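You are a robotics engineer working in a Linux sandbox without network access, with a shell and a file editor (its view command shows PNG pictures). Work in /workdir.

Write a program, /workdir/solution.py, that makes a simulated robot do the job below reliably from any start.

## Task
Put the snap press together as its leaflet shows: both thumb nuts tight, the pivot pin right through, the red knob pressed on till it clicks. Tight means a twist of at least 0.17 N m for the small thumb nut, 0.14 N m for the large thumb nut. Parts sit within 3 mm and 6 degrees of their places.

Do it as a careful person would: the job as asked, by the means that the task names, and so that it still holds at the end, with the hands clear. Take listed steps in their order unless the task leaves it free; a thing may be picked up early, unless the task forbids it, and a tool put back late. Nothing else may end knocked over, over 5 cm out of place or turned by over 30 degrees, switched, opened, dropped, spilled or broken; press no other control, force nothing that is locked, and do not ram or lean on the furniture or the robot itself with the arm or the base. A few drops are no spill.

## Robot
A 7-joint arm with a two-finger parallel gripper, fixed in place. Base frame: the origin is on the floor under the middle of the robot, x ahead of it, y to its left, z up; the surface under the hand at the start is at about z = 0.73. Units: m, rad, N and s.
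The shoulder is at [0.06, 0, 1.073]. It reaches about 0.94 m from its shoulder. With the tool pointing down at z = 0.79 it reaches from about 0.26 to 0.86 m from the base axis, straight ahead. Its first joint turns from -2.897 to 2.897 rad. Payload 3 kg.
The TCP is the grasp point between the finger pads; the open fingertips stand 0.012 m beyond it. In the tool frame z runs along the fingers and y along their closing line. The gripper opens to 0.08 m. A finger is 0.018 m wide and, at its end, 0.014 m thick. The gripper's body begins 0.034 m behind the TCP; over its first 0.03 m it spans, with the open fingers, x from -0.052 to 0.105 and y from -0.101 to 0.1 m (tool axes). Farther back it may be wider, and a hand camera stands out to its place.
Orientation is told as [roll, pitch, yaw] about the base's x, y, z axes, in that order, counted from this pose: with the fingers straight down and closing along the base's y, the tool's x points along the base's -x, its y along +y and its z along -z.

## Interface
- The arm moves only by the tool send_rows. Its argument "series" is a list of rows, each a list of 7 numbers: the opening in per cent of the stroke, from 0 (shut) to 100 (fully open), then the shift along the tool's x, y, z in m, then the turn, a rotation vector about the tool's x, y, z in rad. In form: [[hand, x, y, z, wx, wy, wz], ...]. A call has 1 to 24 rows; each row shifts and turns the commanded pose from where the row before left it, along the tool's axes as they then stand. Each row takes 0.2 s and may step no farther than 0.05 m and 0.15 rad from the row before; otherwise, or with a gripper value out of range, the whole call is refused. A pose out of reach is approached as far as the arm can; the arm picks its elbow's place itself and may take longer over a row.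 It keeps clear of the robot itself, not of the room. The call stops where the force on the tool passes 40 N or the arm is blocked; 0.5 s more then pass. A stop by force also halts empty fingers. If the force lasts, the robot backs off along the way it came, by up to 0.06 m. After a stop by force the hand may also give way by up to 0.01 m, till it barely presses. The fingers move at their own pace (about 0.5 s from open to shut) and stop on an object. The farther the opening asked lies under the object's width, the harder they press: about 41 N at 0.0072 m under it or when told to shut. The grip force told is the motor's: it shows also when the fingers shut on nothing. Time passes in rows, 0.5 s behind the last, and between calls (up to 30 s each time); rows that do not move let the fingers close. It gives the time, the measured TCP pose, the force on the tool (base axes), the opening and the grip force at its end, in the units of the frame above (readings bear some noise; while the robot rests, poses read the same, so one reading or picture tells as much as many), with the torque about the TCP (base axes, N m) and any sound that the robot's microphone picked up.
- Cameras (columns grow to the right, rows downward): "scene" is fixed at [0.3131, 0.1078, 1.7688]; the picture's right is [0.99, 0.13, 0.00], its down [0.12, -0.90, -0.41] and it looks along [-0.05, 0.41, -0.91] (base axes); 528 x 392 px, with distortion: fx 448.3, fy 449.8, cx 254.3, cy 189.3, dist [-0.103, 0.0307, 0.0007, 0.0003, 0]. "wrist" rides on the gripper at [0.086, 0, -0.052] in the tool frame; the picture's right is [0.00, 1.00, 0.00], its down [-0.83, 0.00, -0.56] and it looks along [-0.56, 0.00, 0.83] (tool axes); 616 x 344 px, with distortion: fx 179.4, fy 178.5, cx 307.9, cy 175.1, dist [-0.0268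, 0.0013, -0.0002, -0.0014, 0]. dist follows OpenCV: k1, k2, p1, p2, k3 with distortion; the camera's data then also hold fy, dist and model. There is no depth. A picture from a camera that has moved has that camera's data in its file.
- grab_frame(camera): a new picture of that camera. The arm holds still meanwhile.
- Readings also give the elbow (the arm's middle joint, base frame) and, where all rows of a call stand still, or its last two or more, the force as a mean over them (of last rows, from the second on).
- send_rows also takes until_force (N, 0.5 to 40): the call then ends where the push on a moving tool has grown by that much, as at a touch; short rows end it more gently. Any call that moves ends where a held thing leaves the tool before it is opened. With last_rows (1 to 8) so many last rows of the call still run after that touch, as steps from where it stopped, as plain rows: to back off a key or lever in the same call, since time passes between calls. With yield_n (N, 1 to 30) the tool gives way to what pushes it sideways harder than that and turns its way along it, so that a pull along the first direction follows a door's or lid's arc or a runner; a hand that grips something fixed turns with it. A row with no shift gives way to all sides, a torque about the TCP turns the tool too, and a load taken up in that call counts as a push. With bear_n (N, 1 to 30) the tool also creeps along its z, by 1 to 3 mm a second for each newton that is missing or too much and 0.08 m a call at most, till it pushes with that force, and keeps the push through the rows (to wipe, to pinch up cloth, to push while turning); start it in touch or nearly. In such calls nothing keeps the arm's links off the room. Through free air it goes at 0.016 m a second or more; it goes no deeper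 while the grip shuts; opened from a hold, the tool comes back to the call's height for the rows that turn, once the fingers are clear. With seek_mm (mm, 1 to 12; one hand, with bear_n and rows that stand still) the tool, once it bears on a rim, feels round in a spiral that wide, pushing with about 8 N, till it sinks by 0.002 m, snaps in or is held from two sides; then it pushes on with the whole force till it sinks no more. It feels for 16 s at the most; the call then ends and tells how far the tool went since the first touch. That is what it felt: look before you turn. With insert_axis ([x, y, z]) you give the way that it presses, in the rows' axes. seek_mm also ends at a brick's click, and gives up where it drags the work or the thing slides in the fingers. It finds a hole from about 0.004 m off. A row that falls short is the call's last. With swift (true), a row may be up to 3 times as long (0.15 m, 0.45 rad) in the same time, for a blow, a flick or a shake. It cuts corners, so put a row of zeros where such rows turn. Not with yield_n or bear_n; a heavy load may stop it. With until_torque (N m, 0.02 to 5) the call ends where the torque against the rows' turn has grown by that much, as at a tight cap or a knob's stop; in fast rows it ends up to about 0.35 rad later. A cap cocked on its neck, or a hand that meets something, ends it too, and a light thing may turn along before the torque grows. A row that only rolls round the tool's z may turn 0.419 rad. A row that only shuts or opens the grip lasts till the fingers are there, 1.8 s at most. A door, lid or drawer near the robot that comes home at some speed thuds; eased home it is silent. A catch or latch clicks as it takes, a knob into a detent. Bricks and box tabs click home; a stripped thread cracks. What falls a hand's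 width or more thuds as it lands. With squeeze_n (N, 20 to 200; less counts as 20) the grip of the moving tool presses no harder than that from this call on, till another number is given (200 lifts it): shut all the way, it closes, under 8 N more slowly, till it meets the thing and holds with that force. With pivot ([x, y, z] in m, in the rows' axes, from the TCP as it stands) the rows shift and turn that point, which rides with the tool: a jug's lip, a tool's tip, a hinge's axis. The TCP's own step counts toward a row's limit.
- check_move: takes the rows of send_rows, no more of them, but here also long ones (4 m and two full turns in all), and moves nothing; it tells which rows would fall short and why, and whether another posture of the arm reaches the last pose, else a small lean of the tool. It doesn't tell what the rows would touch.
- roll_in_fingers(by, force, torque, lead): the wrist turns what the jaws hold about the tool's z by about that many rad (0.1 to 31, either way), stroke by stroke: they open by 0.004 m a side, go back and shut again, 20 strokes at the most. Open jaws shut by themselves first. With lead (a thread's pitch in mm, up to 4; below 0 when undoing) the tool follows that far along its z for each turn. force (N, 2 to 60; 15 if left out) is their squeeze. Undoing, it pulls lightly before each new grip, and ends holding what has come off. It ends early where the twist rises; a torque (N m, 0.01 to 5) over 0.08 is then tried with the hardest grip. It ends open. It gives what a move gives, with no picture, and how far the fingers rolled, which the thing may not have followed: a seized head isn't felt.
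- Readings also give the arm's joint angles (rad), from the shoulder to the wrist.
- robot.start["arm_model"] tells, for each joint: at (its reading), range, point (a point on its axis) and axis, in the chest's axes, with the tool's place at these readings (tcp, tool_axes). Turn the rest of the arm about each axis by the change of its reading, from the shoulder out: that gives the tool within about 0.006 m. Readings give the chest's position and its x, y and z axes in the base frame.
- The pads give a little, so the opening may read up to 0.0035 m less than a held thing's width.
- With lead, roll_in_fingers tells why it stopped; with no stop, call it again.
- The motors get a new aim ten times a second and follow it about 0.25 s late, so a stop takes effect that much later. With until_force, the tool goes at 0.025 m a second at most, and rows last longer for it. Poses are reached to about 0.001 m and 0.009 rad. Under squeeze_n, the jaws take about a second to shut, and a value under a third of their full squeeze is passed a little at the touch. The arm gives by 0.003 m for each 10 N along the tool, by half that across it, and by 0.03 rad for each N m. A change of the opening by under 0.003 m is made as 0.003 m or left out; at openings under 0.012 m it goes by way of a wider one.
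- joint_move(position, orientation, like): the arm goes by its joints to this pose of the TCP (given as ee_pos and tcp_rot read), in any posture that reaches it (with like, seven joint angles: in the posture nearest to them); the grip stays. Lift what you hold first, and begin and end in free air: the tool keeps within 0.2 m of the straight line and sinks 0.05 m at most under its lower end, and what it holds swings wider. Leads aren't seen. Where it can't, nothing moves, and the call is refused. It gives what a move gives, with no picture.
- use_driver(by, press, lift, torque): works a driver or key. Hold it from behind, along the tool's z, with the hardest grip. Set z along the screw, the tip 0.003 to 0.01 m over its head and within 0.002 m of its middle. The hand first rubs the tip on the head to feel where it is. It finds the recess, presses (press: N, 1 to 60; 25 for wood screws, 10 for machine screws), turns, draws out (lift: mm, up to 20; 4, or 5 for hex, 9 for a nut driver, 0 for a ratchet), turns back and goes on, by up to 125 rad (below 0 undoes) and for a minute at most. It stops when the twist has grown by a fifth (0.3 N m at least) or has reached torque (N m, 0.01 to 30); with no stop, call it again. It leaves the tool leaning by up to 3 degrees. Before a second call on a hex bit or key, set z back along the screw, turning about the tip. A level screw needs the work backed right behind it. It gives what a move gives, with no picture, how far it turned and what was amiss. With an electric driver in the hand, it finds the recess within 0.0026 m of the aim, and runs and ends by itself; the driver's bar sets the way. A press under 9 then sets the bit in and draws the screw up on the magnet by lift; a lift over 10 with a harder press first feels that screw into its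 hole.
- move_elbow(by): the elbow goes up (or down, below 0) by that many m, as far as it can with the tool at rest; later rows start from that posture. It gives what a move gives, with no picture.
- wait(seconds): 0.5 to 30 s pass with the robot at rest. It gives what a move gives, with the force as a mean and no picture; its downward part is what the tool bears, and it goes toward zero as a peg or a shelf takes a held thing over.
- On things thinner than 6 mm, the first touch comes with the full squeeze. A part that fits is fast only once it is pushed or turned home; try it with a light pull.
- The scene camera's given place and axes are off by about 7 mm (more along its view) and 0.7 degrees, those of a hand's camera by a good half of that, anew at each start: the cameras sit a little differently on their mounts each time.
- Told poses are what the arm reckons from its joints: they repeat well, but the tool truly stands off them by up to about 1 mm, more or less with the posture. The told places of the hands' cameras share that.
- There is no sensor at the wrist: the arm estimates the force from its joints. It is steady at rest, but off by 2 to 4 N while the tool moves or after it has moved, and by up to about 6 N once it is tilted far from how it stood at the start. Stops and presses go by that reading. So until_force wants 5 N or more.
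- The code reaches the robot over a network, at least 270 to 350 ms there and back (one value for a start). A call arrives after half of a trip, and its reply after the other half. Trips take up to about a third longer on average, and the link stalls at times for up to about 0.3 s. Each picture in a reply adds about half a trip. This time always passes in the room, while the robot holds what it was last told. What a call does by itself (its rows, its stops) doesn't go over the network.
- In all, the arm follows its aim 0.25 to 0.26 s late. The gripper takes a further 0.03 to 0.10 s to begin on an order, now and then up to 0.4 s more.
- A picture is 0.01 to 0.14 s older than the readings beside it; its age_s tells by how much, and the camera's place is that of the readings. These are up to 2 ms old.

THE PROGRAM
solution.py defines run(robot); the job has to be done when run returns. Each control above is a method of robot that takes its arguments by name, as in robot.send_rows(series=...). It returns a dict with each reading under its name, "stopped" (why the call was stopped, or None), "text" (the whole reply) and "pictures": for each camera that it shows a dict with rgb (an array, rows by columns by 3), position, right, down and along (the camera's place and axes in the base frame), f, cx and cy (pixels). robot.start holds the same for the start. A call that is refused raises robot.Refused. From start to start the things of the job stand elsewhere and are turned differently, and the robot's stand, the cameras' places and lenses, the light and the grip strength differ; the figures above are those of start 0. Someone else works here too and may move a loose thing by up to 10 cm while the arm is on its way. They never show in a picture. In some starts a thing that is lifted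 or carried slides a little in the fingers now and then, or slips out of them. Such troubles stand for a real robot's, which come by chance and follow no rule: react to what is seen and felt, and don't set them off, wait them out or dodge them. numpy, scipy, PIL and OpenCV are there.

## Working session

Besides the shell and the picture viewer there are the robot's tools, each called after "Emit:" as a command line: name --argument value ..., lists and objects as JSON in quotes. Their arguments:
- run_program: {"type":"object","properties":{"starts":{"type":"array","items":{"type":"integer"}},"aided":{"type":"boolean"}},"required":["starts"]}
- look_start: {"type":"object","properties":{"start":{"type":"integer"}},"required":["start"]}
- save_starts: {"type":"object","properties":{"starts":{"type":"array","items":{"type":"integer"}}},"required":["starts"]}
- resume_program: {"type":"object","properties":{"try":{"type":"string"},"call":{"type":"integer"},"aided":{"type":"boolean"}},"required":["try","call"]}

Start 0 reads:
time_s: 0.0
ee_pos: [0.4415, 0.0708, 1.0375]
tcp_rot: [0.0, -0.002, 0.0]
contact_force: [0.0, 0.0, 0.0]
torque: [0.0, 0.0, 0.0]
width: 0.08
finger_force: 0.0
joint angles: [0.168, -0.452, 0.016, 2.623, 0.009, 0.969, 0.176]
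elbow: [-0.0031, -0.009, 1.3929]
chest position: [-0.0, 0.0001, 1.0731]
chest axes: [[1.0, 0.0, 0.0], [0.0, 1.0, 0.0], [0.0, 0.0, 1.0]]
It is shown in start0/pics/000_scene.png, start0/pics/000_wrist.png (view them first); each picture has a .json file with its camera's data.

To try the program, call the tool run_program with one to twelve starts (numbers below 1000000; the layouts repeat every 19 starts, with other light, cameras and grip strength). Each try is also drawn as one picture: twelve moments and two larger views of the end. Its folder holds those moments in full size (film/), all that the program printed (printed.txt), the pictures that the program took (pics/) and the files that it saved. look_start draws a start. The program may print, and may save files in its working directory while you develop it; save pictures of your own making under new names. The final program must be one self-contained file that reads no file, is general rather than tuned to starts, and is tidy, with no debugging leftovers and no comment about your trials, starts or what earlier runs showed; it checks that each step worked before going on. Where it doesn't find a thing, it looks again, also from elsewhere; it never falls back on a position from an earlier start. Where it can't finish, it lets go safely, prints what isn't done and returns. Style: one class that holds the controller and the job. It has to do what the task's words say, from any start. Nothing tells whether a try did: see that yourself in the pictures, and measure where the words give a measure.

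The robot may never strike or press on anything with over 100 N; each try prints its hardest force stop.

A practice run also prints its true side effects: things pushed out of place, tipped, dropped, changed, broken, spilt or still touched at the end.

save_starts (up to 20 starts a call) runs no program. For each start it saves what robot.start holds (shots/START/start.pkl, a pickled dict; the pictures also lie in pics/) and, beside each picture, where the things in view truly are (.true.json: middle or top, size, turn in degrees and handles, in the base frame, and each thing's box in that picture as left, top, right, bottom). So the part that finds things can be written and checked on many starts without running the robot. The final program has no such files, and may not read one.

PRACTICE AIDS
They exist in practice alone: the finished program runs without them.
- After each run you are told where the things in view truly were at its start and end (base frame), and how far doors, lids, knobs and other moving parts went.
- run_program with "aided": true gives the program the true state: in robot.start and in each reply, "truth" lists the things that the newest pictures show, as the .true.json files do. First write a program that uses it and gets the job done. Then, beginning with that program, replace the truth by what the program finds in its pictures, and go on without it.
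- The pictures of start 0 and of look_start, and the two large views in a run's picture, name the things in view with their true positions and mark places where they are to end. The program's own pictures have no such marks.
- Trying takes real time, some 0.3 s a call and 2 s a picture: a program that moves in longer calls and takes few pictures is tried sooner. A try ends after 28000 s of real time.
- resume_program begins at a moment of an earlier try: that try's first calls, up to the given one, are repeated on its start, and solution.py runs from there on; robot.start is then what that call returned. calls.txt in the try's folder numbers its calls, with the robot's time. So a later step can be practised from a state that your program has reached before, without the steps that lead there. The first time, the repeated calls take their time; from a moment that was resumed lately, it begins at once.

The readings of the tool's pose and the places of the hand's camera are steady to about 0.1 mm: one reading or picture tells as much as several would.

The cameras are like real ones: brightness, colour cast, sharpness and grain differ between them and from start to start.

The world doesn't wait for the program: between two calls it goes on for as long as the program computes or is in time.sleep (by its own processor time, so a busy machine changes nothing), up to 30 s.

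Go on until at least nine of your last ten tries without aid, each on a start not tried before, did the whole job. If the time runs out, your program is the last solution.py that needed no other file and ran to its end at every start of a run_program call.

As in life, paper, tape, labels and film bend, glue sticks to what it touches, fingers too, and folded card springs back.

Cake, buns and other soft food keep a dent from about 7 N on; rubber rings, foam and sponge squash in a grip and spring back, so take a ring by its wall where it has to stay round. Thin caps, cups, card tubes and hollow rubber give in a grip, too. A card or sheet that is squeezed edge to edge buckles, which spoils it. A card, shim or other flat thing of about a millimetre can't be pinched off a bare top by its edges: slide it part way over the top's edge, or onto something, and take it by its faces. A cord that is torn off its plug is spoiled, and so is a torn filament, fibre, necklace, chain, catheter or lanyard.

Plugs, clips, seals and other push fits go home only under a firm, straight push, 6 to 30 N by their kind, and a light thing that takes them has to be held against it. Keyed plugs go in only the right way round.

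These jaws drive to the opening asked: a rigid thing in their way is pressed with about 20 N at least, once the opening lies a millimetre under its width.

```bash
cd /workdir; ls -laR . | head -50; cat start0/pics/*.json; nproc; free -g; python3 -c "import cv2, scipy, numpy; print(cv2.__version__, scipy.__version__, numpy.__version__)"; python3 --version
```

```text
.:
total 16
drwxr-xr-x  4 agent agent 4096 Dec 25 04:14 .
drwxr-xr-x 22 root  root  4096 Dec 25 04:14 ..
drwxr-xr-x  2 agent agent 4096 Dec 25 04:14 pics
drwxr-xr-x  3 agent agent 4096 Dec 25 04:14 start0

./pics:
total 8
drwxr-xr-x 2 agent agent 4096 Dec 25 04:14 .
drwxr-xr-x 4 agent agent 4096 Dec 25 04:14 ..

./start0:
total 12
drwxr-xr-x 3 agent agent 4096 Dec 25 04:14 .
drwxr-xr-x 4 agent agent 4096 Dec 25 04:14 ..
drwxr-xr-x 2 agent agent 4096 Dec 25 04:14 pics

./start0/pics:
total 588
drwxr-xr-x 2 agent agent   4096 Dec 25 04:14 .
drwxr-xr-x 3 agent agent   4096 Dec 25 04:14 ..
-rw-r--r-- 1 agent agent    274 Jan  1  1970 000_scene.json
-rw-r--r-- 1 agent agent 290415 Jan  1  1970 000_scene.png
-rw-r--r-- 1 agent agent    275 Jan  1  1970 000_wrist.json
-rw-r--r-- 1 agent agent 294205 Jan  1  1970 000_wrist.png
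{"position": [0.3131, 0.1078, 1.7688], "right": [0.9915, 0.1302, 0.0], "down": [0.1186, -0.9033, -0.4123], "along": [-0.0537, 0.4088, -0.9111], "f": 448.3, "cx": 254.3, "cy": 189.3, "fy": 449.8, "dist": [-0.103, 0.0307, 0.0007, 0.0003, 0], "model": "radial", "age_s": 0.076}{"position": [0.3557, 0.0699, 1.0898], "right": [-0.0021, 1.0, 0.0001], "down": [0.8265, 0.0017, 0.5629], "along": [0.5629, 0.0013, -0.8265], "f": 179.4, "cx": 307.9, "cy": 175.1, "fy": 178.5, "dist": [-0.0268, 0.0013, -0.0002, -0.0014, 0], "model": "radial", "age_s": 0.046}2
               total        used        free      shared  buff/cache   available
Mem:               3           0           3           0           0           3
Swap:              0           0           0
4.12.0 1.16.1 2.3.5
Python 3.13.15
```

View /workdir/start0/pics/000_scene.png

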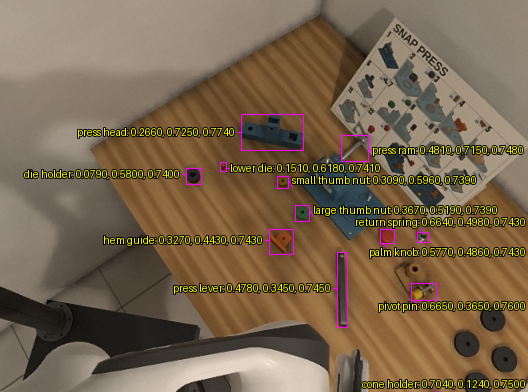

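View /workdir/start0/pics/000_wrist.png

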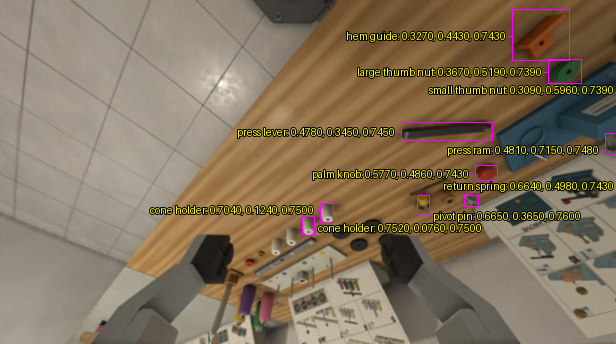

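Emit:
save_starts --starts '[0,1,2,3,4,5,6,7,8,9,10,11,12,13,14,15,16,17,18]'

```text
shots/0: start.pkl, pics/000_scene.true.json, pics/000_wrist.true.json
shots/1: start.pkl, pics/000_scene.true.json, pics/000_wrist.true.json
shots/2: start.pkl, pics/000_scene.true.json, pics/000_wrist.true.json
shots/3: start.pkl, pics/000_scene.true.json, pics/000_wrist.true.json
shots/4: start.pkl, pics/000_scene.true.json, pics/000_wrist.true.json
shots/5: start.pkl, pics/000_scene.true.json, pics/000_wrist.true.json
shots/6: start.pkl, pics/000_scene.true.json, pics/000_wrist.true.json
shots/7: start.pkl, pics/000_scene.true.json, pics/000_wrist.true.json
shots/8: start.pkl, pics/000_scene.true.json, pics/000_wrist.true.json
shots/9: start.pkl, pics/000_scene.true.json, pics/000_wrist.true.json
shots/10: start.pkl, pics/000_scene.true.json, pics/000_wrist.true.json
shots/11: start.pkl, pics/000_scene.true.json, pics/000_wrist.true.json
shots/12: start.pkl, pics/000_scene.true.json, pics/000_wrist.true.json
shots/13: start.pkl, pics/000_scene.true.json, pics/000_wrist.true.json
shots/14: start.pkl, pics/000_scene.true.json, pics/000_wrist.true.json
shots/15: start.pkl, pics/000_scene.true.json, pics/000_wrist.true.json
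shots/16: start.pkl, pics/000_scene.true.json, pics/000_wrist.true.json
shots/17: start.pkl, pics/000_scene.true.json, pics/000_wrist.true.json
shots/18: start.pkl, pics/000_scene.true.json, pics/000_wrist.true.json
```

Emit:
look_start --start 1

```text
time_s: 0.0
ee_pos: [0.4153, -0.3744, 1.035]
tcp_rot: [0.0, 0.0, 0.0]
contact_force: [0.0, 0.0, 0.0]
torque: [0.0, 0.0, 0.0]
width: 0.0801
finger_force: 0.1
joint angles: [-0.777, -0.054, -0.035, 2.231, -0.002, 0.965, -0.81]
elbow: [0.1049, -0.048, 1.393]
chest position: [0.0, -0.0, 1.073]
chest axes: [[1.0, 0.0, 0.0], [0.0, 1.0, 0.0], [0.0, 0.0, 1.0]]
pictures: runs/002_start1/pics/000_scene.png, runs/002_start1/pics/000_wrist.png
```

```bash
cd /workdir; ls -R shots/0 runs; cat shots/0/pics/000_scene.true.json; echo; cat shots/0/pics/000_wrist.true.json; python3 -c "
import pickle
d=pickle.load(open('shots/0/start.pkl','rb'))
for k,v in d.items():
    if k!='pictures': print(k,':',v)
    else:
        for c,p in v.items():
            print(c,{a:(b if a!='rgb' else b.shape) for a,b in p.items()})
"
```

```text
runs:
002_start1

runs/002_start1:
pics

runs/002_start1/pics:
000_scene.json
000_scene.png
000_wrist.json
000_wrist.png

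shots/0:
pics
start.pkl

shots/0/pics:
000_scene.json
000_scene.png
000_scene.true.json
000_wrist.json
000_wrist.png
000_wrist.true.json
{"time_s": 0.0, "things": [{"name": "die holder", "centre": [0.079, 0.58, 0.74], "size": [0.036, 0.036, 0.019], "yaw": 83.0, "tilt": 0, "foot_top_z": [0.73, 0.749], "box": [186, 168, 201, 184]}, {"name": "lower die", "centre": [0.151, 0.618, 0.741], "size": [0.014, 0.014, 0.022], "yaw": 105.0, "tilt": 0, "foot_top_z": [0.73, 0.752], "box": [220, 162, 226, 171]}, {"name": "hem guide", "centre": [0.327, 0.443, 0.743], "size": [0.052, 0.042, 0.026], "yaw": -38.0, "tilt": 0, "foot_top_z": [0.73, 0.756], "box": [269, 229, 293, 254]}, {"name": "press head", "centre": [0.266, 0.725, 0.774], "size": [0.158, 0.036, 0.088], "yaw": 175.0, "tilt": 0, "foot_top_z": [0.73, 0.818], "box": [241, 114, 303, 150]}, {"name": "return spring", "centre": [0.664, 0.498, 0.743], "size": [0.02, 0.019, 0.026], "yaw": 62.0, "tilt": 0, "foot_top_z": [0.73, 0.756], "box": [417, 232, 428, 242]}, {"name": "press ram", "centre": [0.481, 0.715, 0.748], "size": [0.022, 0.022, 0.084], "yaw": 109.0, "tilt": 73, "foot_top_z": [0.721, 0.774], "box": [341, 135, 368, 161]}, {"name": "press lever", "centre": [0.478, 0.345, 0.745], "size": [0.17, 0.014, 0.03], "yaw": 97.0, "tilt": 0, "foot_top_z": [0.73, 0.76], "box": [337, 252, 347, 327]}, {"name": "pivot pin", "centre": [0.665, 0.365, 0.76], "size": [0.02, 0.062, 0.02], "yaw": -56.0, "tilt": 0, "foot_top_z": [0.75, 0.77], "box": [411, 283, 436, 300]}, {"name": "small thumb nut", "centre": [0.309, 0.596, 0.739], "size": [0.025, 0.025, 0.018], "yaw": -137.0, "tilt": 0, "foot_top_z": [0.73, 0.748], "box": [277, 176, 288, 188]}, {"name": "large thumb nut", "centre": [0.367, 0.519, 0.739], "size": [0.034, 0.034, 0.018], "yaw": -19.0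, "tilt": 0, "foot_top_z": [0.73, 0.748], "box": [295, 205, 309, 221]}, {"name": "palm knob", "centre": [0.577, 0.486, 0.743], "size": [0.034, 0.034, 0.026], "yaw": -60.0, "tilt": 0, "foot_top_z": [0.73, 0.756], "box": [380, 229, 394, 243]}, {"name": "cone holder", "centre": [0.704, 0.124, 0.75], "size": [0.035, 0.035, 0.041], "yaw": -45.0, "tilt": 0, "foot_top_z": [0.73, 0.771], "box": [429, 396, 445, 400]}, {"name": "cone holder", "centre": [0.752, 0.076, 0.75], "size": [0.035, 0.035, 0.041], "yaw": -45.0, "tilt": 0, "foot_top_z": [0.73, 0.771]}]}
{"time_s": 0.0, "things": [{"name": "die holder", "centre": [0.079, 0.58, 0.74], "size": [0.036, 0.036, 0.019], "yaw": 83.0, "tilt": 0, "foot_top_z": [0.73, 0.749]}, {"name": "lower die", "centre": [0.151, 0.618, 0.741], "size": [0.014, 0.014, 0.022], "yaw": 105.0, "tilt": 0, "foot_top_z": [0.73, 0.752]}, {"name": "hem guide", "centre": [0.327, 0.443, 0.743], "size": [0.052, 0.042, 0.026], "yaw": -38.0, "tilt": 0, "foot_top_z": [0.73, 0.756], "box": [512, 9, 569, 60]}, {"name": "press head", "centre": [0.266, 0.725, 0.774], "size": [0.158, 0.036, 0.088], "yaw": 175.0, "tilt": 0, "foot_top_z": [0.73, 0.818]}, {"name": "return spring", "centre": [0.664, 0.498, 0.743], "size": [0.02, 0.019, 0.026], "yaw": 62.0, "tilt": 0, "foot_top_z": [0.73, 0.756], "box": [464, 195, 478, 206]}, {"name": "press ram", "centre": [0.481, 0.715, 0.748], "size": [0.022, 0.022, 0.084], "yaw": 109.0, "tilt": 73, "foot_top_z": [0.721, 0.774], "box": [605, 133, 627, 154]}, {"name": "press lever", "centre": [0.478, 0.345, 0.745], "size": [0.17, 0.014, 0.03], "yaw": 97.0, "tilt": 0, "foot_top_z": [0.73, 0.76], "box": [401, 122, 492, 140]}, {"name": "pivot pin", "centre": [0.665, 0.365, 0.76], "size": [0.02, 0.062, 0.02], "yaw": -56.0, "tilt": 0, "foot_top_z":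 [0.75, 0.77], "box": [417, 195, 429, 214]}, {"name": "small thumb nut", "centre": [0.309, 0.596, 0.739], "size": [0.025, 0.025, 0.018], "yaw": -137.0, "tilt": 0, "foot_top_z": [0.73, 0.748], "box": [616, 30, 623, 43]}, {"name": "large thumb nut", "centre": [0.367, 0.519, 0.739], "size": [0.034, 0.034, 0.018], "yaw": -19.0, "tilt": 0, "foot_top_z": [0.73, 0.748], "box": [548, 59, 581, 83]}, {"name": "palm knob", "centre": [0.577, 0.486, 0.743], "size": [0.034, 0.034, 0.026], "yaw": -60.0, "tilt": 0, "foot_top_z": [0.73, 0.756], "box": [475, 165, 497, 180]}, {"name": "cone holder", "centre": [0.704, 0.124, 0.75], "size": [0.035, 0.035, 0.041], "yaw": -45.0, "tilt": 0, "foot_top_z": [0.73, 0.771], "box": [320, 203, 333, 222]}, {"name": "cone holder", "centre": [0.752, 0.076, 0.75], "size": [0.035, 0.035, 0.041], "yaw": -45.0, "tilt": 0, "foot_top_z": [0.73, 0.771], "box": [302, 216, 314, 235]}]}stopped : None
text : time_s: 0.0
ee_pos: [0.4415, 0.0708, 1.0375]
tcp_rot: [0.0, -0.002, 0.0]
contact_force: [0.0, 0.0, 0.0]
torque: [0.0, 0.0, 0.0]
width: 0.08
finger_force: 0.0
joint angles: [0.168, -0.452, 0.016, 2.623, 0.009, 0.969, 0.176]
elbow: [-0.0031, -0.009, 1.3929]
chest position: [-0.0, 0.0001, 1.0731]
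chest axes: [[1.0, 0.0, 0.0], [0.0, 1.0, 0.0], [0.0, 0.0, 1.0]]
time_s : 0.0
ee_pos : [0.4415, 0.0708, 1.0375]
tcp_rot : [0.0, -0.002, 0.0]
contact_force : [0.0, 0.0, 0.0]
torque : [0.0, 0.0, 0.0]
width : 0.08
finger_force : 0.0
joint angles : [0.168, -0.452, 0.016, 2.623, 0.009, 0.969, 0.176]
elbow : [-0.0031, -0.009, 1.3929]
chest position : [-0.0, 0.0001, 1.0731]
chest axes : [[1.0, 0.0, 0.0], [0.0, 1.0, 0.0], [0.0, 0.0, 1.0]]
scene {'position': array([0.3131, 0.1078, 1.7688]), 'right': array([0.9915, 0.1302, 0.    ]), 'down': array([ 0.1186, -0.9033, -0.4123]), 'along': array([-0.0537,  0.4088, -0.9111]), 'f': 448.3, 'cx': 254.3, 'cy': 189.3, 'fy': 449.8, 'dist': array([-0.103 ,  0.0307,  0.0007,  0.0003,  0.    ]), 'model': 'radial', 'age_s': 0.076, 'rgb': (392, 528, 3)}
wrist {'position': array([0.3557, 0.0699, 1.0898]), 'right': array([-2.1e-03,  1.0e+00,  1.0e-04]), 'down': array([0.8265, 0.0017, 0.5629]), 'along': array([ 0.5629,  0.0013, -0.8265]), 'f': 179.4, 'cx': 307.9, 'cy': 175.1, 'fy': 178.5, 'dist': array([-0.0268,  0.0013, -0.0002, -0.0014,  0.    ]), 'model': 'radial', 'age_s': 0.046, 'rgb': (344, 616, 3)}
arm_model : {'at': [0.16773, -0.45134, 0.01571, 2.62271, 0.0082, 0.96883, 0.17645], 'range': [[-2.86234, 2.86234], [-1.72788, 1.72788], [-2.86234, 2.86234], [0.10472, 3.03687], [-2.86234, 2.86234], [-0.57596, 3.12414], [-3.64774, 2.07694]], 'point': [[0.06, 0.0, 0.0], [0.06, 0.0, 0.0], [-0.0759, -0.023, 0.2844], [-0.0029, -0.0093, 0.3203], [0.3547, 0.0554, 0.1714], [0.3547, 0.0554, 0.1714], [0.4415, 0.0709, 0.0645]], 'axis': [[0.0, 0.0, 1.0], [-0.1669, 0.986, 0.0], [-0.43, -0.0728, 0.8999], [-0.1808, 0.9835, -0.0068], [0.8121, 0.1453, -0.5652], [-0.1762, 0.9844, -0.0001], [0.0013, 0.0001, -1.0]], 'slides': [False, False, False, False, False, False, False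], 'tcp': [0.4416, 0.0709, -0.0355], 'tool_axes': [[-1.0, -0.0008, -0.0013], [-0.0008, 1.0, 0.0001], [0.0013, 0.0001, -1.0]]}
```

View /workdir/runs/002_start1/pics/000_scene.png

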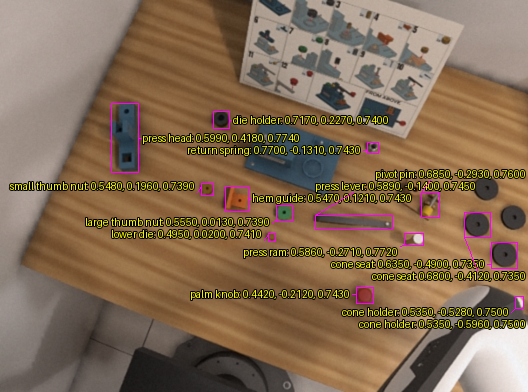

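```bash
cd /workdir; mkdir -p v; cat > mont.py <<'E'
import pickle,cv2,numpy as np,json
ims=[]
for s in range(19):
    d=pickle.load(open(f'shots/{s}/start.pkl','rb'))
    im=d['pictures']['scene']['rgb'][:,:,::-1].copy()
    cv2.putText(im,str(s),(5,25),0,0.9,(0,0,255),2)
    print(s,im.shape,d['ee_pos'],d['tcp_rot'],np.round(d['pictures']['scene']['position'],2),d['pictures']['scene']['f'],d['pictures']['wrist']['f'],d['pictures']['wrist']['rgb'].shape)
    ims.append(cv2.resize(im,(528,392)))
ims.append(np.zeros_like(ims[0]))
for k in range(0,20,9):
    g=ims[k:k+9]
    while len(g)<9:g.append(np.zeros_like(ims[0]))
    cv2.imwrite(f'v/m{k}.png',np.vstack([np.hstack(g[i:i+3]) for i in (0,3,6)]))
E
python3 mont.py
```

```text
0 (392, 528, 3) [0.4415, 0.0708, 1.0375] [0.0, -0.002, 0.0] [0.31 0.11 1.77] 448.3 179.4 (344, 616, 3)
1 (392, 528, 3) [0.4153, -0.3744, 1.035] [0.0, 0.0, 0.0] [ 0.36 -0.01  1.81] 472.1 179.4 (344, 616, 3)
2 (392, 528, 3) [0.4418, -0.1524, 1.064] [0.0, 0.0, 0.0] [0.35 0.16 1.78] 358.3 179.4 (344, 616, 3)
3 (392, 528, 3) [-0.0398, 0.472, 1.1311] [0.0, 0.0, 0.0] [0.2  0.2  1.79] 440.1 179.4 (344, 616, 3)
4 (392, 528, 3) [0.4392, -0.0262, 1.0538] [0.0, 0.0, 0.0] [0.23 0.28 1.77] 386.5 179.4 (344, 616, 3)
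5 (392, 528, 3) [0.4185, 0.287, 1.0805] [0.002, -0.004, 0.002] [0.42 0.05 1.75] 400.0 179.4 (344, 616, 3)
6 (392, 528, 3) [0.2509, 0.3724, 1.0699] [0.002, -0.002, 0.0] [0.38 0.2  1.79] 399.2 179.4 (344, 616, 3)
7 (392, 528, 3) [0.0408, 0.4221, 1.0827] [0.0, 0.0, 0.0] [0.19 0.38 1.76] 417.1 179.4 (344, 616, 3)
8 (392, 528, 3) [0.3823, 0.0165, 1.1278] [0.0, 0.0, 0.002] [ 0.45 -0.32  1.75] 448.1 179.4 (344, 616, 3)
9 (392, 528, 3) [0.4426, 0.0361, 1.1034] [0.0, 0.0, 0.0] [ 0.41 -0.27  1.74] 449.2 179.4 (344, 616, 3)
10 (392, 528, 3) [0.0138, 0.4179, 1.1044] [0.001, 0.0, 0.0] [0.24 0.26 1.78] 437.5 179.4 (344, 616, 3)
11 (392, 528, 3) [0.0696, 0.37, 1.0693] [0.0, 0.0, 0.0] [0.29 0.25 1.81] 446.5 179.4 (344, 616, 3)
12 (392, 528, 3) [0.4109, -0.1655, 1.0314] [0.0, -0.002, 0.0] [0.43 0.32 1.73] 448.3 179.4 (344, 616, 3)
13 (392, 528, 3) [0.4185, 0.2698, 1.1244] [0.002, 0.0, 0.002] [ 0.56 -0.02  1.75] 450.3 179.4 (344, 616, 3)
14 (392, 528, 3) [0.3339, 0.3422, 1.0978] [0.0, 0.0, 0.0] [0.46 0.21 1.76] 371.8 179.4 (344, 616, 3)
15 (392, 528, 3) [0.4066, 0.0381, 1.0985] [0.0, 0.0, 0.0] [0.46 0.07 1.76] 450.8 179.4 (344, 616, 3)
16 (392, 528, 3) [0.3715, 0.312, 1.0309] [0.0, 0.0, 0.0] [0.12 0.42 1.83] 382.0 179.4 (344, 616, 3)
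17 (392, 528, 3) [0.407, 0.2642, 1.1195] [0.0, 0.0, 0.0] [0.4  0.3  1.81] 490.5 179.4 (344, 616, 3)
18 (392, 528, 3) [0.4293, 0.1056, 1.089] [0.0, 0.0, 0.0] [0.23 0.2  1.81] 455.1 179.4 (344, 616, 3)
```

View /workdir/v/m0.png

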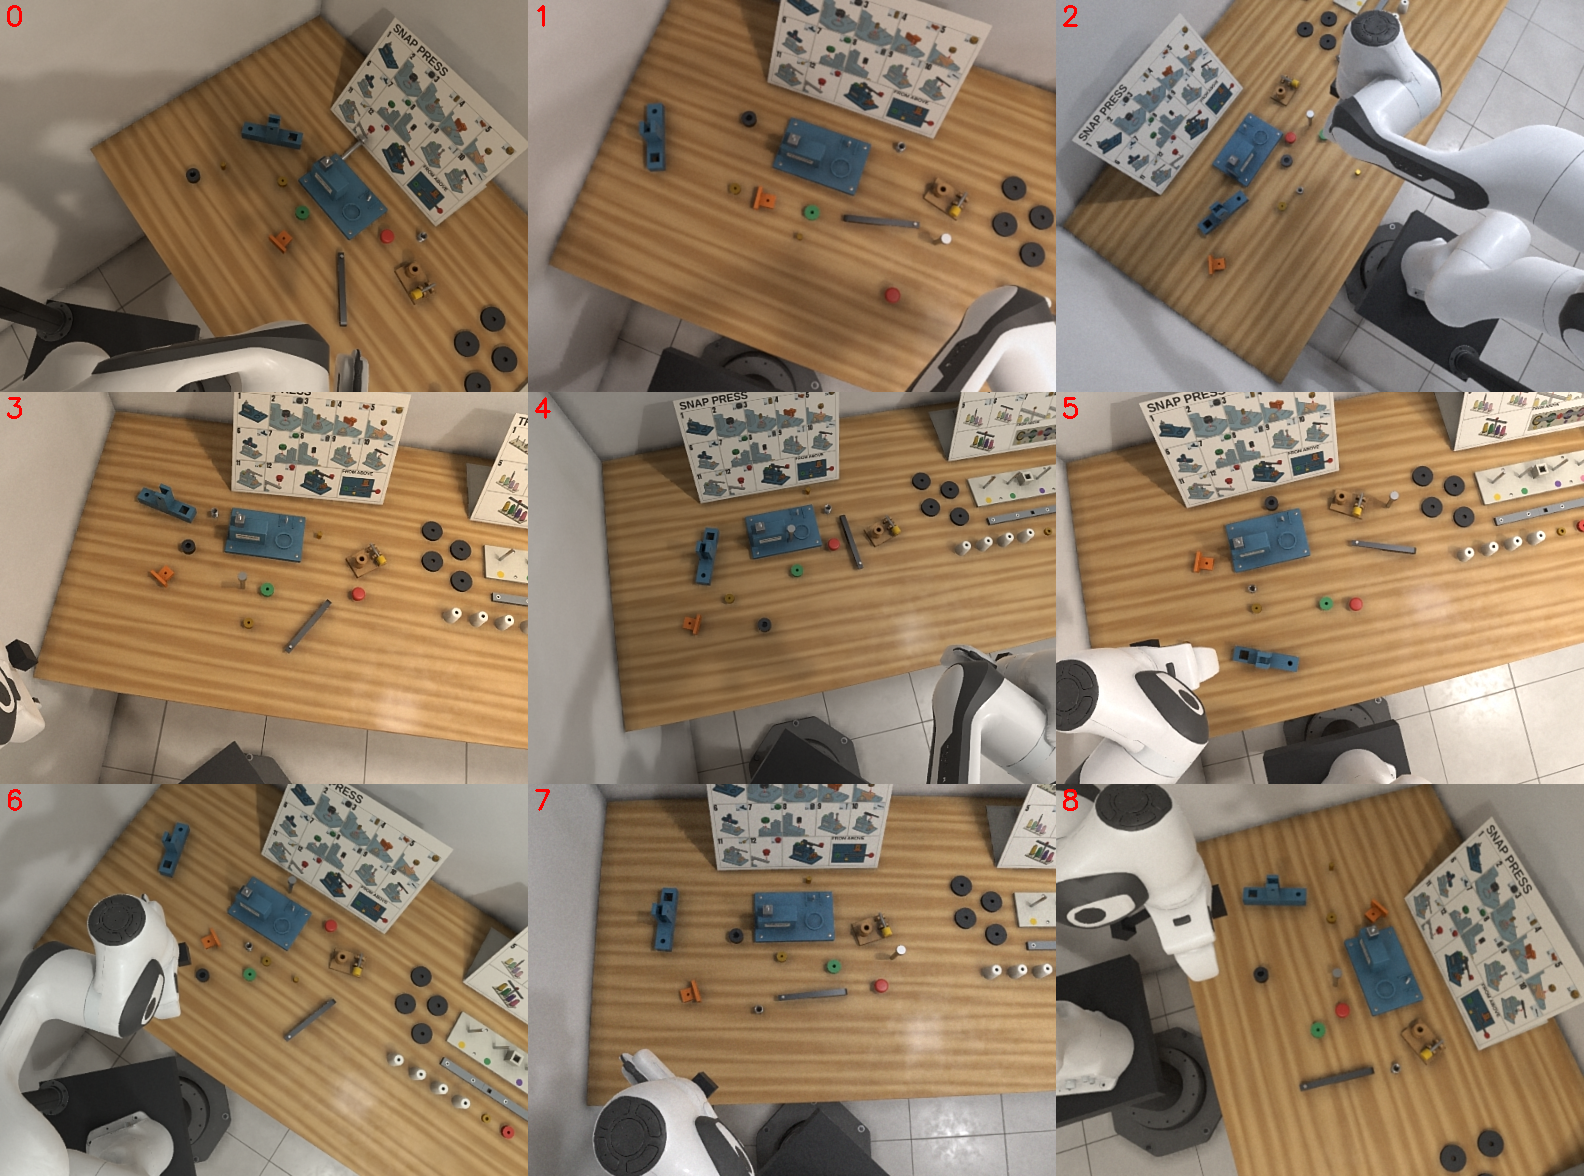

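View /workdir/v/m9.png

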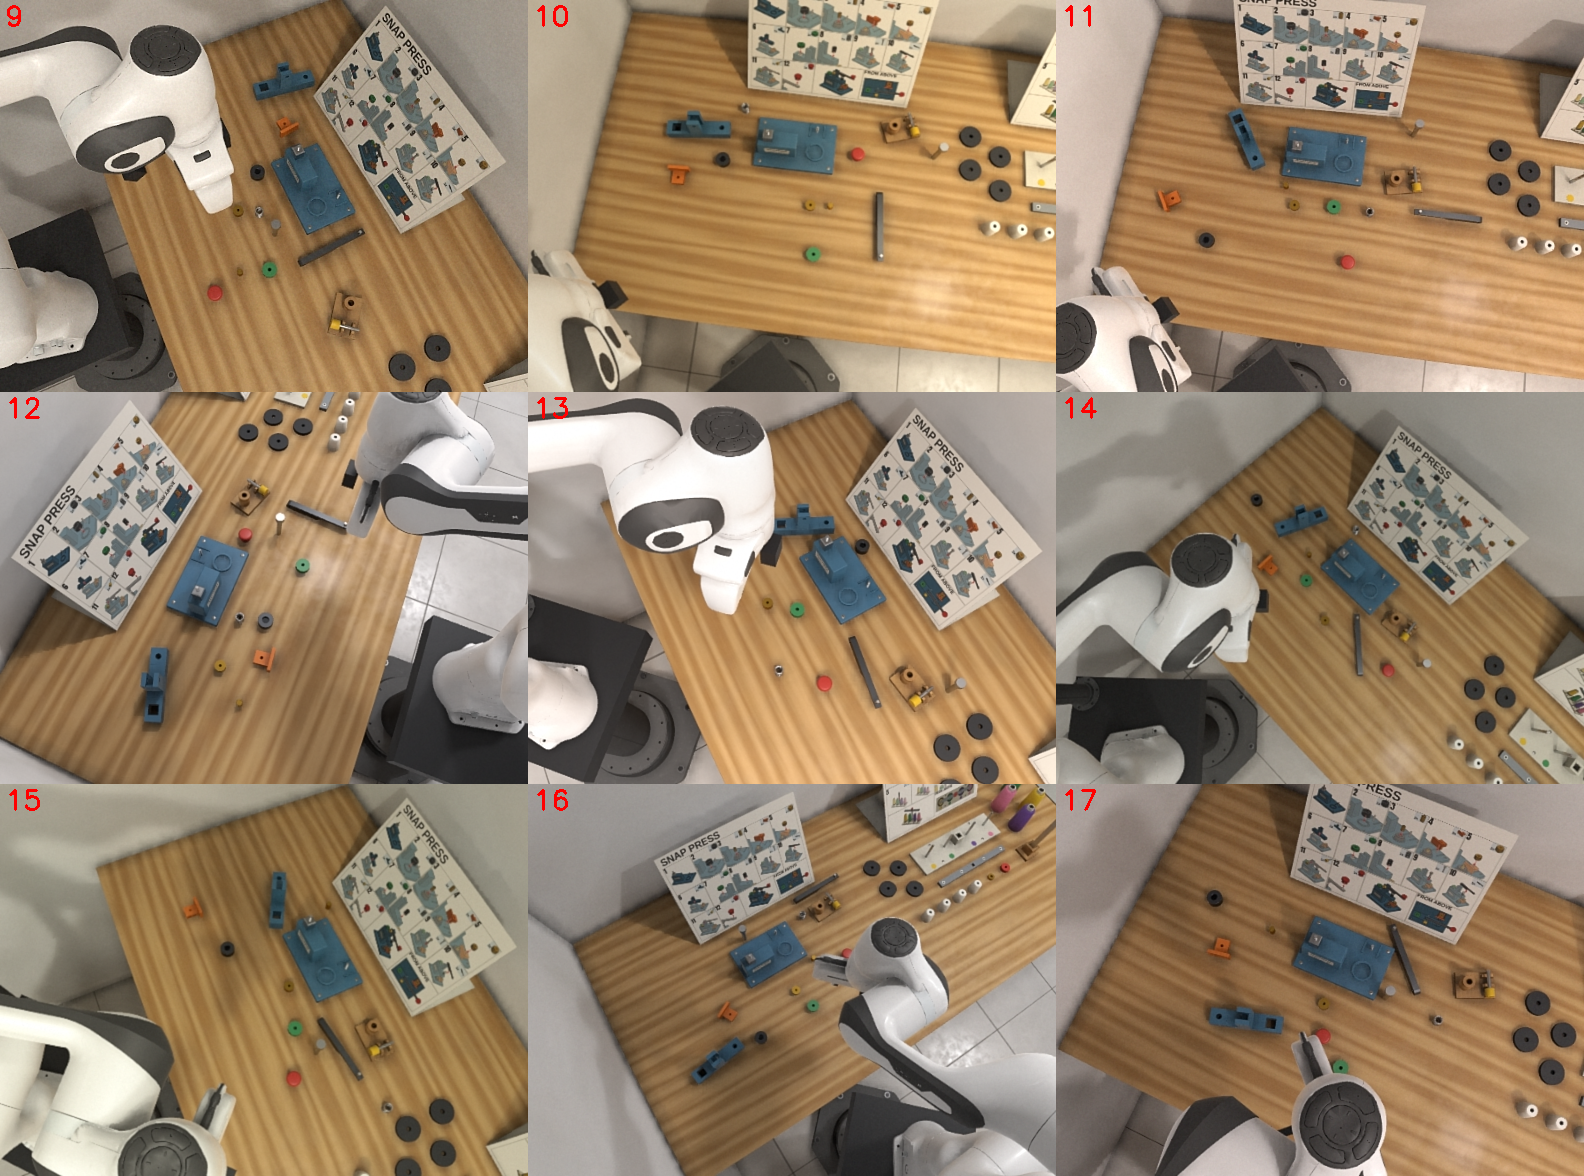

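```bash
cd /workdir; python3 - <<'E'
import json,collections,numpy as np
D=collections.defaultdict(list)
for s in range(19):
    t=json.load(open(f'shots/{s}/pics/000_scene.true.json'))['things']
    for x in t:
        D[x['name']].append((s,x))
for n,l in D.items():
    print(n,len(l), set(tuple(x['size']) for s,x in l), set(tuple(k for k in x.keys()) for s,x in l) if 0 else '')
    if 'cone' in n: continue
    print('   ',' '.join(f"{s}:({x['centre'][0]:.2f},{x['centre'][1]:.2f},{x['centre'][2]:.3f}|r{np.hypot(*x['centre'][:2]):.2f}|{x['yaw']:.0f}|{x['tilt']})" for s,x in l))
E
```

```text
die holder 19 {(0.036, 0.036, 0.019)} 
    0:(0.08,0.58,0.740|r0.59|83|0) 1:(0.72,0.23,0.740|r0.75|112|0) 2:(0.57,-0.05,0.740|r0.57|59|0) 3:(0.35,0.68,0.740|r0.76|163|0) 4:(0.35,0.41,0.740|r0.54|-109|0) 5:(0.78,0.05,0.740|r0.79|-56|0) 6:(0.28,0.41,0.740|r0.50|37|0) 7:(0.33,0.65,0.740|r0.73|-109|0) 8:(0.46,0.06,0.740|r0.46|-58|0) 9:(0.58,0.12,0.740|r0.60|-28|0) 10:(0.33,0.63,0.740|r0.71|-85|0) 11:(0.18,0.52,0.740|r0.54|80|0) 12:(0.53,0.03,0.740|r0.53|118|0) 13:(0.60,0.58,0.740|r0.83|157|0) 14:(0.29,0.75,0.740|r0.81|-48|0) 15:(0.23,0.52,0.740|r0.57|-169|0) 16:(0.25,0.51,0.740|r0.57|13|0) 17:(0.34,0.79,0.740|r0.86|27|0) 18:(0.35,0.74,0.740|r0.82|44|0)
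lower die 19 {(0.014, 0.014, 0.022)} 
    0:(0.15,0.62,0.741|r0.64|105|0) 1:(0.49,0.02,0.741|r0.50|-108|0) 2:(0.37,-0.13,0.741|r0.39|48|0) 3:(0.65,0.50,0.741|r0.81|-35|0) 4:(0.75,0.52,0.741|r0.91|-121|0) 5:(0.47,0.34,0.741|r0.59|80|0) 6:(0.53,0.35,0.741|r0.63|-112|0) 7:(0.56,0.62,0.741|r0.84|-140|0) 8:(0.72,0.30,0.741|r0.78|74|0) 9:(0.45,-0.08,0.741|r0.45|-179|0) 10:(0.47,0.37,0.741|r0.60|61|0) 11:(0.41,0.51,0.741|r0.65|61|0) 12:(0.51,0.22,0.741|r0.56|-57|0) 13:(0.34,0.49,0.741|r0.59|154|0) 14:(0.46,0.57,0.741|r0.73|30|0) 15:(0.43,0.74,0.741|r0.85|160|0) 16:(0.51,0.41,0.741|r0.66|48|0) 17:(0.44,0.67,0.741|r0.80|-171|0) 18:(0.62,0.48,0.741|r0.79|-22|0)
hem guide 19 {(0.052, 0.042, 0.026)} 
    0:(0.33,0.44,0.743|r0.55|-38|0) 1:(0.55,0.12,0.743|r0.56|-173|0) 2:(0.57,0.32,0.743|r0.65|129|0) 3:(0.26,0.65,0.743|r0.70|-79|0) 4:(0.25,0.57,0.743|r0.62|23|0) 5:(0.67,0.26,0.743|r0.71|159|0) 6:(0.32,0.50,0.743|r0.60|106|0) 7:(0.14,0.63,0.743|r0.65|61|0) 8:(0.78,0.13,0.743|r0.79|115|0) 9:(0.70,0.21,0.743|r0.74|6|0) 10:(0.22,0.67,0.743|r0.70|137|0) 11:(0.16,0.65,0.743|r0.67|-103|0) 12:(0.50,0.11,0.743|r0.51|-83|0) 13:(0.31,0.36,0.743|r0.47|30|0) 14:(0.34,0.54,0.743|r0.64|-135|0) 15:(0.10,0.59,0.743|r0.60|135|0) 16:(0.29,0.62,0.743|r0.68|162|0) 17:(0.32,0.67,0.743|r0.74|-35|0) 18:(0.21,0.46,0.743|r0.51|46|0)
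press head 19 {(0.158, 0.036, 0.088)} 
    0:(0.27,0.72,0.774|r0.77|175|0) 1:(0.60,0.42,0.774|r0.73|24|0) 2:(0.64,0.19,0.774|r0.66|-107|0) 3:(0.37,0.81,0.774|r0.89|119|0) 4:(0.42,0.65,0.774|r0.77|-153|0) 5:(0.40,0.15,0.774|r0.42|-113|0) 6:(0.27,0.79,0.774|r0.83|62|0) 7:(0.23,0.81,0.774|r0.84|-140|0) 8:(0.55,0.26,0.774|r0.60|-19|0) 9:(0.75,0.32,0.774|r0.82|-8|0) 10:(0.33,0.73,0.774|r0.80|-39|0) 11:(0.40,0.67,0.774|r0.78|-103|0) 12:(0.69,0.26,0.774|r0.74|-69|0) 13:(0.44,0.59,0.774|r0.73|19|0) 14:(0.43,0.68,0.774|r0.80|-159|0) 15:(0.30,0.70,0.774|r0.76|107|0) 16:(0.16,0.61,0.774|r0.63|-37|0) 17:(0.32,0.49,0.774|r0.58|151|0) 18:(0.12,0.66,0.774|r0.67|-78|0)
return spring 19 {(0.02, 0.019, 0.026)} 
    0:(0.66,0.50,0.743|r0.83|62|0) 1:(0.77,-0.13,0.743|r0.78|149|0) 2:(0.48,0.01,0.743|r0.48|-43|0) 3:(0.46,0.71,0.743|r0.85|149|0) 4:(0.73,0.44,0.743|r0.85|143|0) 5:(0.57,0.15,0.743|r0.59|105|0) 6:(0.42,0.46,0.743|r0.63|65|0) 7:(0.23,0.48,0.743|r0.54|-93|0) 8:(0.68,-0.24,0.743|r0.72|-118|0) 9:(0.55,0.03,0.743|r0.55|-118|0) 10:(0.46,0.71,0.743|r0.84|9|0) 11:(0.53,0.33,0.743|r0.63|150|0) 12:(0.58,0.05,0.743|r0.58|-129|0) 13:(0.49,0.21,0.743|r0.53|55|0) 14:(0.60,0.65,0.743|r0.88|-152|0) 15:(0.71,0.29,0.743|r0.77|-175|0) 16:(0.64,0.47,0.743|r0.80|32|0) 17:(0.71,0.34,0.743|r0.78|-49|0) 18:(0.70,0.26,0.743|r0.75|-157|0)
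press ram 19 {(0.022, 0.022, 0.084)} 
    0:(0.48,0.71,0.748|r0.86|109|73) 1:(0.59,-0.27,0.772|r0.65|3|0) 2:(0.57,-0.19,0.772|r0.60|-105|0) 3:(0.40,0.50,0.772|r0.64|-33|0) 4:(0.59,0.48,0.786|r0.76|-175|0) 5:(0.71,-0.25,0.772|r0.75|73|0) 6:(0.57,0.60,0.772|r0.83|38|0) 7:(0.56,0.33,0.772|r0.65|-160|0) 8:(0.62,-0.01,0.772|r0.62|80|0) 9:(0.56,-0.03,0.772|r0.56|-149|0) 10:(0.76,0.31,0.772|r0.82|167|0) 11:(0.75,0.42,0.772|r0.86|82|0) 12:(0.58,-0.20,0.772|r0.61|53|0) 13:(0.86,0.28,0.772|r0.91|-88|0) 14:(0.76,0.26,0.772|r0.80|9|0) 15:(0.53,0.35,0.772|r0.63|127|0) 16:(0.53,0.63,0.772|r0.82|139|0) 17:(0.62,0.43,0.772|r0.75|-104|0) 18:(0.62,0.27,0.772|r0.68|-80|0)
press lever 19 {(0.17, 0.014, 0.03)} 
    0:(0.48,0.34,0.745|r0.59|97|0) 1:(0.59,-0.14,0.745|r0.61|-76|0) 2:(0.55,-0.38,0.745|r0.67|-33|0) 3:(0.47,0.32,0.745|r0.57|-168|0) 4:(0.68,0.33,0.745|r0.76|-131|0) 5:(0.60,-0.20,0.745|r0.64|70|0) 6:(0.54,0.24,0.745|r0.59|-154|0) 7:(0.35,0.41,0.745|r0.54|139|0) 8:(0.55,-0.23,0.745|r0.59|175|0) 9:(0.66,-0.12,0.745|r0.67|2|0) 10:(0.53,0.26,0.745|r0.59|-131|0) 11:(0.68,0.21,0.745|r0.71|136|0) 12:(0.50,-0.28,0.745|r0.57|176|0) 13:(0.67,0.27,0.745|r0.72|-57|0) 14:(0.59,0.31,0.745|r0.67|92|0) 15:(0.57,0.38,0.745|r0.69|-38|0) 16:(0.75,0.45,0.745|r0.87|-43|0) 17:(0.69,0.49,0.745|r0.85|86|0) 18:(0.37,0.53,0.746|r0.64|6|0)
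pivot pin 19 {(0.02, 0.062, 0.02)} 
    0:(0.67,0.36,0.760|r0.76|-56|0) 1:(0.69,-0.29,0.760|r0.75|-106|0) 2:(0.70,-0.27,0.760|r0.75|-87|0) 3:(0.72,0.36,0.760|r0.81|-10|0) 4:(0.79,0.26,0.760|r0.83|-28|0) 5:(0.72,-0.17,0.760|r0.74|-121|0) 6:(0.70,0.35,0.760|r0.79|-30|0) 7:(0.60,0.41,0.760|r0.72|-28|0) 8:(0.77,-0.23,0.760|r0.81|-70|0) 9:(0.60,-0.28,0.760|r0.67|-129|0) 10:(0.76,0.41,0.760|r0.86|-26|0) 11:(0.67,0.33,0.760|r0.75|-33|0) 12:(0.68,-0.29,0.760|r0.74|-107|0) 13:(0.80,0.25,0.760|r0.84|-39|0) 14:(0.73,0.35,0.760|r0.81|-40|0) 15:(0.66,0.41,0.760|r0.78|-47|0) 16:(0.71,0.40,0.760|r0.81|-41|0) 17:(0.85,0.37,0.760|r0.92|-22|0) 18:(0.74,0.34,0.760|r0.82|-47|0)
small thumb nut 19 {(0.025, 0.025, 0.018)} 
    0:(0.31,0.60,0.739|r0.67|-137|0) 1:(0.55,0.20,0.739|r0.58|-113|0) 2:(0.50,0.08,0.739|r0.51|50|0) 3:(0.35,0.42,0.739|r0.55|-83|0) 4:(0.36,0.53,0.739|r0.64|50|0) 5:(0.52,0.15,0.739|r0.54|37|0) 6:(0.46,0.41,0.739|r0.62|168|0) 7:(0.36,0.53,0.739|r0.65|-87|0) 8:(0.67,0.15,0.739|r0.68|-108|0) 9:(0.50,0.05,0.739|r0.50|-176|0) 10:(0.43,0.40,0.739|r0.59|148|0) 11:(0.40,0.46,0.739|r0.61|62|0) 12:(0.58,0.17,0.739|r0.60|65|0) 13:(0.41,0.36,0.739|r0.55|-129|0) 14:(0.50,0.38,0.739|r0.63|-57|0) 15:(0.41,0.48,0.739|r0.63|-42|0) 16:(0.41,0.44,0.739|r0.60|87|0) 17:(0.49,0.46,0.739|r0.67|146|0) 18:(0.34,0.39,0.739|r0.51|-1|0)
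large thumb nut 19 {(0.034, 0.034, 0.018)} 
    0:(0.37,0.52,0.739|r0.64|-19|0) 1:(0.56,0.01,0.739|r0.56|112|0) 2:(0.52,-0.18,0.739|r0.55|-72|0) 3:(0.44,0.46,0.739|r0.64|149|0) 4:(0.53,0.41,0.739|r0.67|100|0) 5:(0.49,-0.02,0.739|r0.49|11|0) 6:(0.41,0.39,0.739|r0.56|126|0) 7:(0.44,0.42,0.739|r0.61|-160|0) 8:(0.54,-0.11,0.739|r0.55|6|0) 9:(0.51,-0.10,0.739|r0.52|160|0) 10:(0.36,0.31,0.739|r0.47|-27|0) 11:(0.47,0.39,0.739|r0.61|-169|0) 12:(0.49,-0.13,0.739|r0.51|29|0) 13:(0.49,0.36,0.739|r0.61|-41|0) 14:(0.45,0.50,0.739|r0.67|45|0) 15:(0.46,0.38,0.739|r0.60|-67|0) 16:(0.37,0.38,0.739|r0.53|-6|0) 17:(0.47,0.32,0.739|r0.57|40|0) 18:(0.41,0.41,0.739|r0.58|-93|0)
palm knob 19 {(0.034, 0.034, 0.026)} 
    0:(0.58,0.49,0.743|r0.75|-60|0) 1:(0.44,-0.21,0.743|r0.49|-117|0) 2:(0.60,-0.11,0.743|r0.61|42|0) 3:(0.62,0.31,0.743|r0.69|45|0) 4:(0.65,0.37,0.743|r0.74|81|0) 5:(0.47,-0.10,0.743|r0.48|-28|0) 6:(0.66,0.47,0.743|r0.81|93|0) 7:(0.48,0.31,0.743|r0.57|40|0) 8:(0.61,-0.08,0.743|r0.62|14|0) 9:(0.38,-0.10,0.743|r0.39|-39|0) 10:(0.60,0.43,0.743|r0.74|90|0) 11:(0.41,0.27,0.743|r0.49|7|0) 12:(0.65,-0.15,0.743|r0.67|-1|0) 13:(0.59,0.21,0.743|r0.63|3|0) 14:(0.67,0.24,0.743|r0.71|-35|0) 15:(0.50,0.27,0.743|r0.57|97|0) 16:(0.55,0.32,0.743|r0.63|-168|0) 17:(0.46,0.40,0.743|r0.61|-178|0) 18:(0.38,0.25,0.743|r0.46|-143|0)
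cone holder 5 {(0.035, 0.035, 0.041)} 
cone seat 2 {(0.056, 0.053, 0.011)} 
tool stand 3 {(0.09, 0.06, 0.046)} 
    2:(0.70,-0.24,0.753|r0.74|-87|0) 12:(0.68,-0.27,0.753|r0.73|-107|0) 16:(0.69,0.41,0.753|r0.81|-41|0)
```

```bash
cd /workdir; cat > geo.py <<'E'
import numpy as np, cv2, pickle, json
def load(s):
    return pickle.load(open(f'/workdir/shots/{s}/start.pkl','rb'))
def camjson(p):
    d=json.load(open(p.replace('.png','.json')))
    d={k:(np.array(v) if isinstance(v,list) else v) for k,v in d.items()}
    d['rgb']=cv2.imread(p)[:,:,::-1].copy()
    return d
def KR(p):
    K=np.array([[p['f'],0,p['cx']],[0,p['fy'],p['cy']],[0,0,1.]])
    R=np.array([p['right'],p['down'],p['along']],float)
    return K,R
def ray(p,uv):
    K,R=KR(p)
    n=cv2.undistortPoints(np.array(uv,float).reshape(-1,1,2),K,np.array(p['dist'],float)).reshape(-1,2)
    return np.c_[n,np.ones(len(n))]@R
def back(p,uv,z):
    d=ray(p,uv); t=(z-p['position'][2])/d[:,2]
    return p['position']+d*t[:,None]
def proj(p,X):
    K,R=KR(p)
    c=(np.array(X,float).reshape(-1,3)-p['position'])@R.T
    x=c[:,0]/c[:,2];y=c[:,1]/c[:,2];r2=x*x+y*y
    k1,k2,p1,p2,k3=p['dist']
    f=1+k1*r2+k2*r2*r2+k3*r2**3
    return np.c_[p['f']*(x*f+2*p1*x*y+p2*(r2+2*x*x))+p['cx'],p['fy']*(y*f+p1*(r2+2*y*y)+2*p2*x*y)+p['cy']]
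E
python3 - <<'E'
from geo import *
d=load(9);p=d['pictures']['scene']
cv2.imwrite('v/a.png',cv2.resize(p['rgb'][:,:,::-1],None,fx=3,fy=3,interpolation=cv2.INTER_CUBIC))
print(back(p,[[314,93],[402,234],[271,160],[318,143],[355,218],[305,235]],0.73))
E
```

```text
[[ 0.82617907  0.26326107  0.73      ]
 [ 0.83886348 -0.16314063  0.73      ]
 [ 0.63994594  0.13506226  0.73      ]
 [ 0.76744602  0.1284906   0.73      ]
 [ 0.7566101  -0.08228547  0.73      ]
 [ 0.63049345 -0.06967036  0.73      ]]
```

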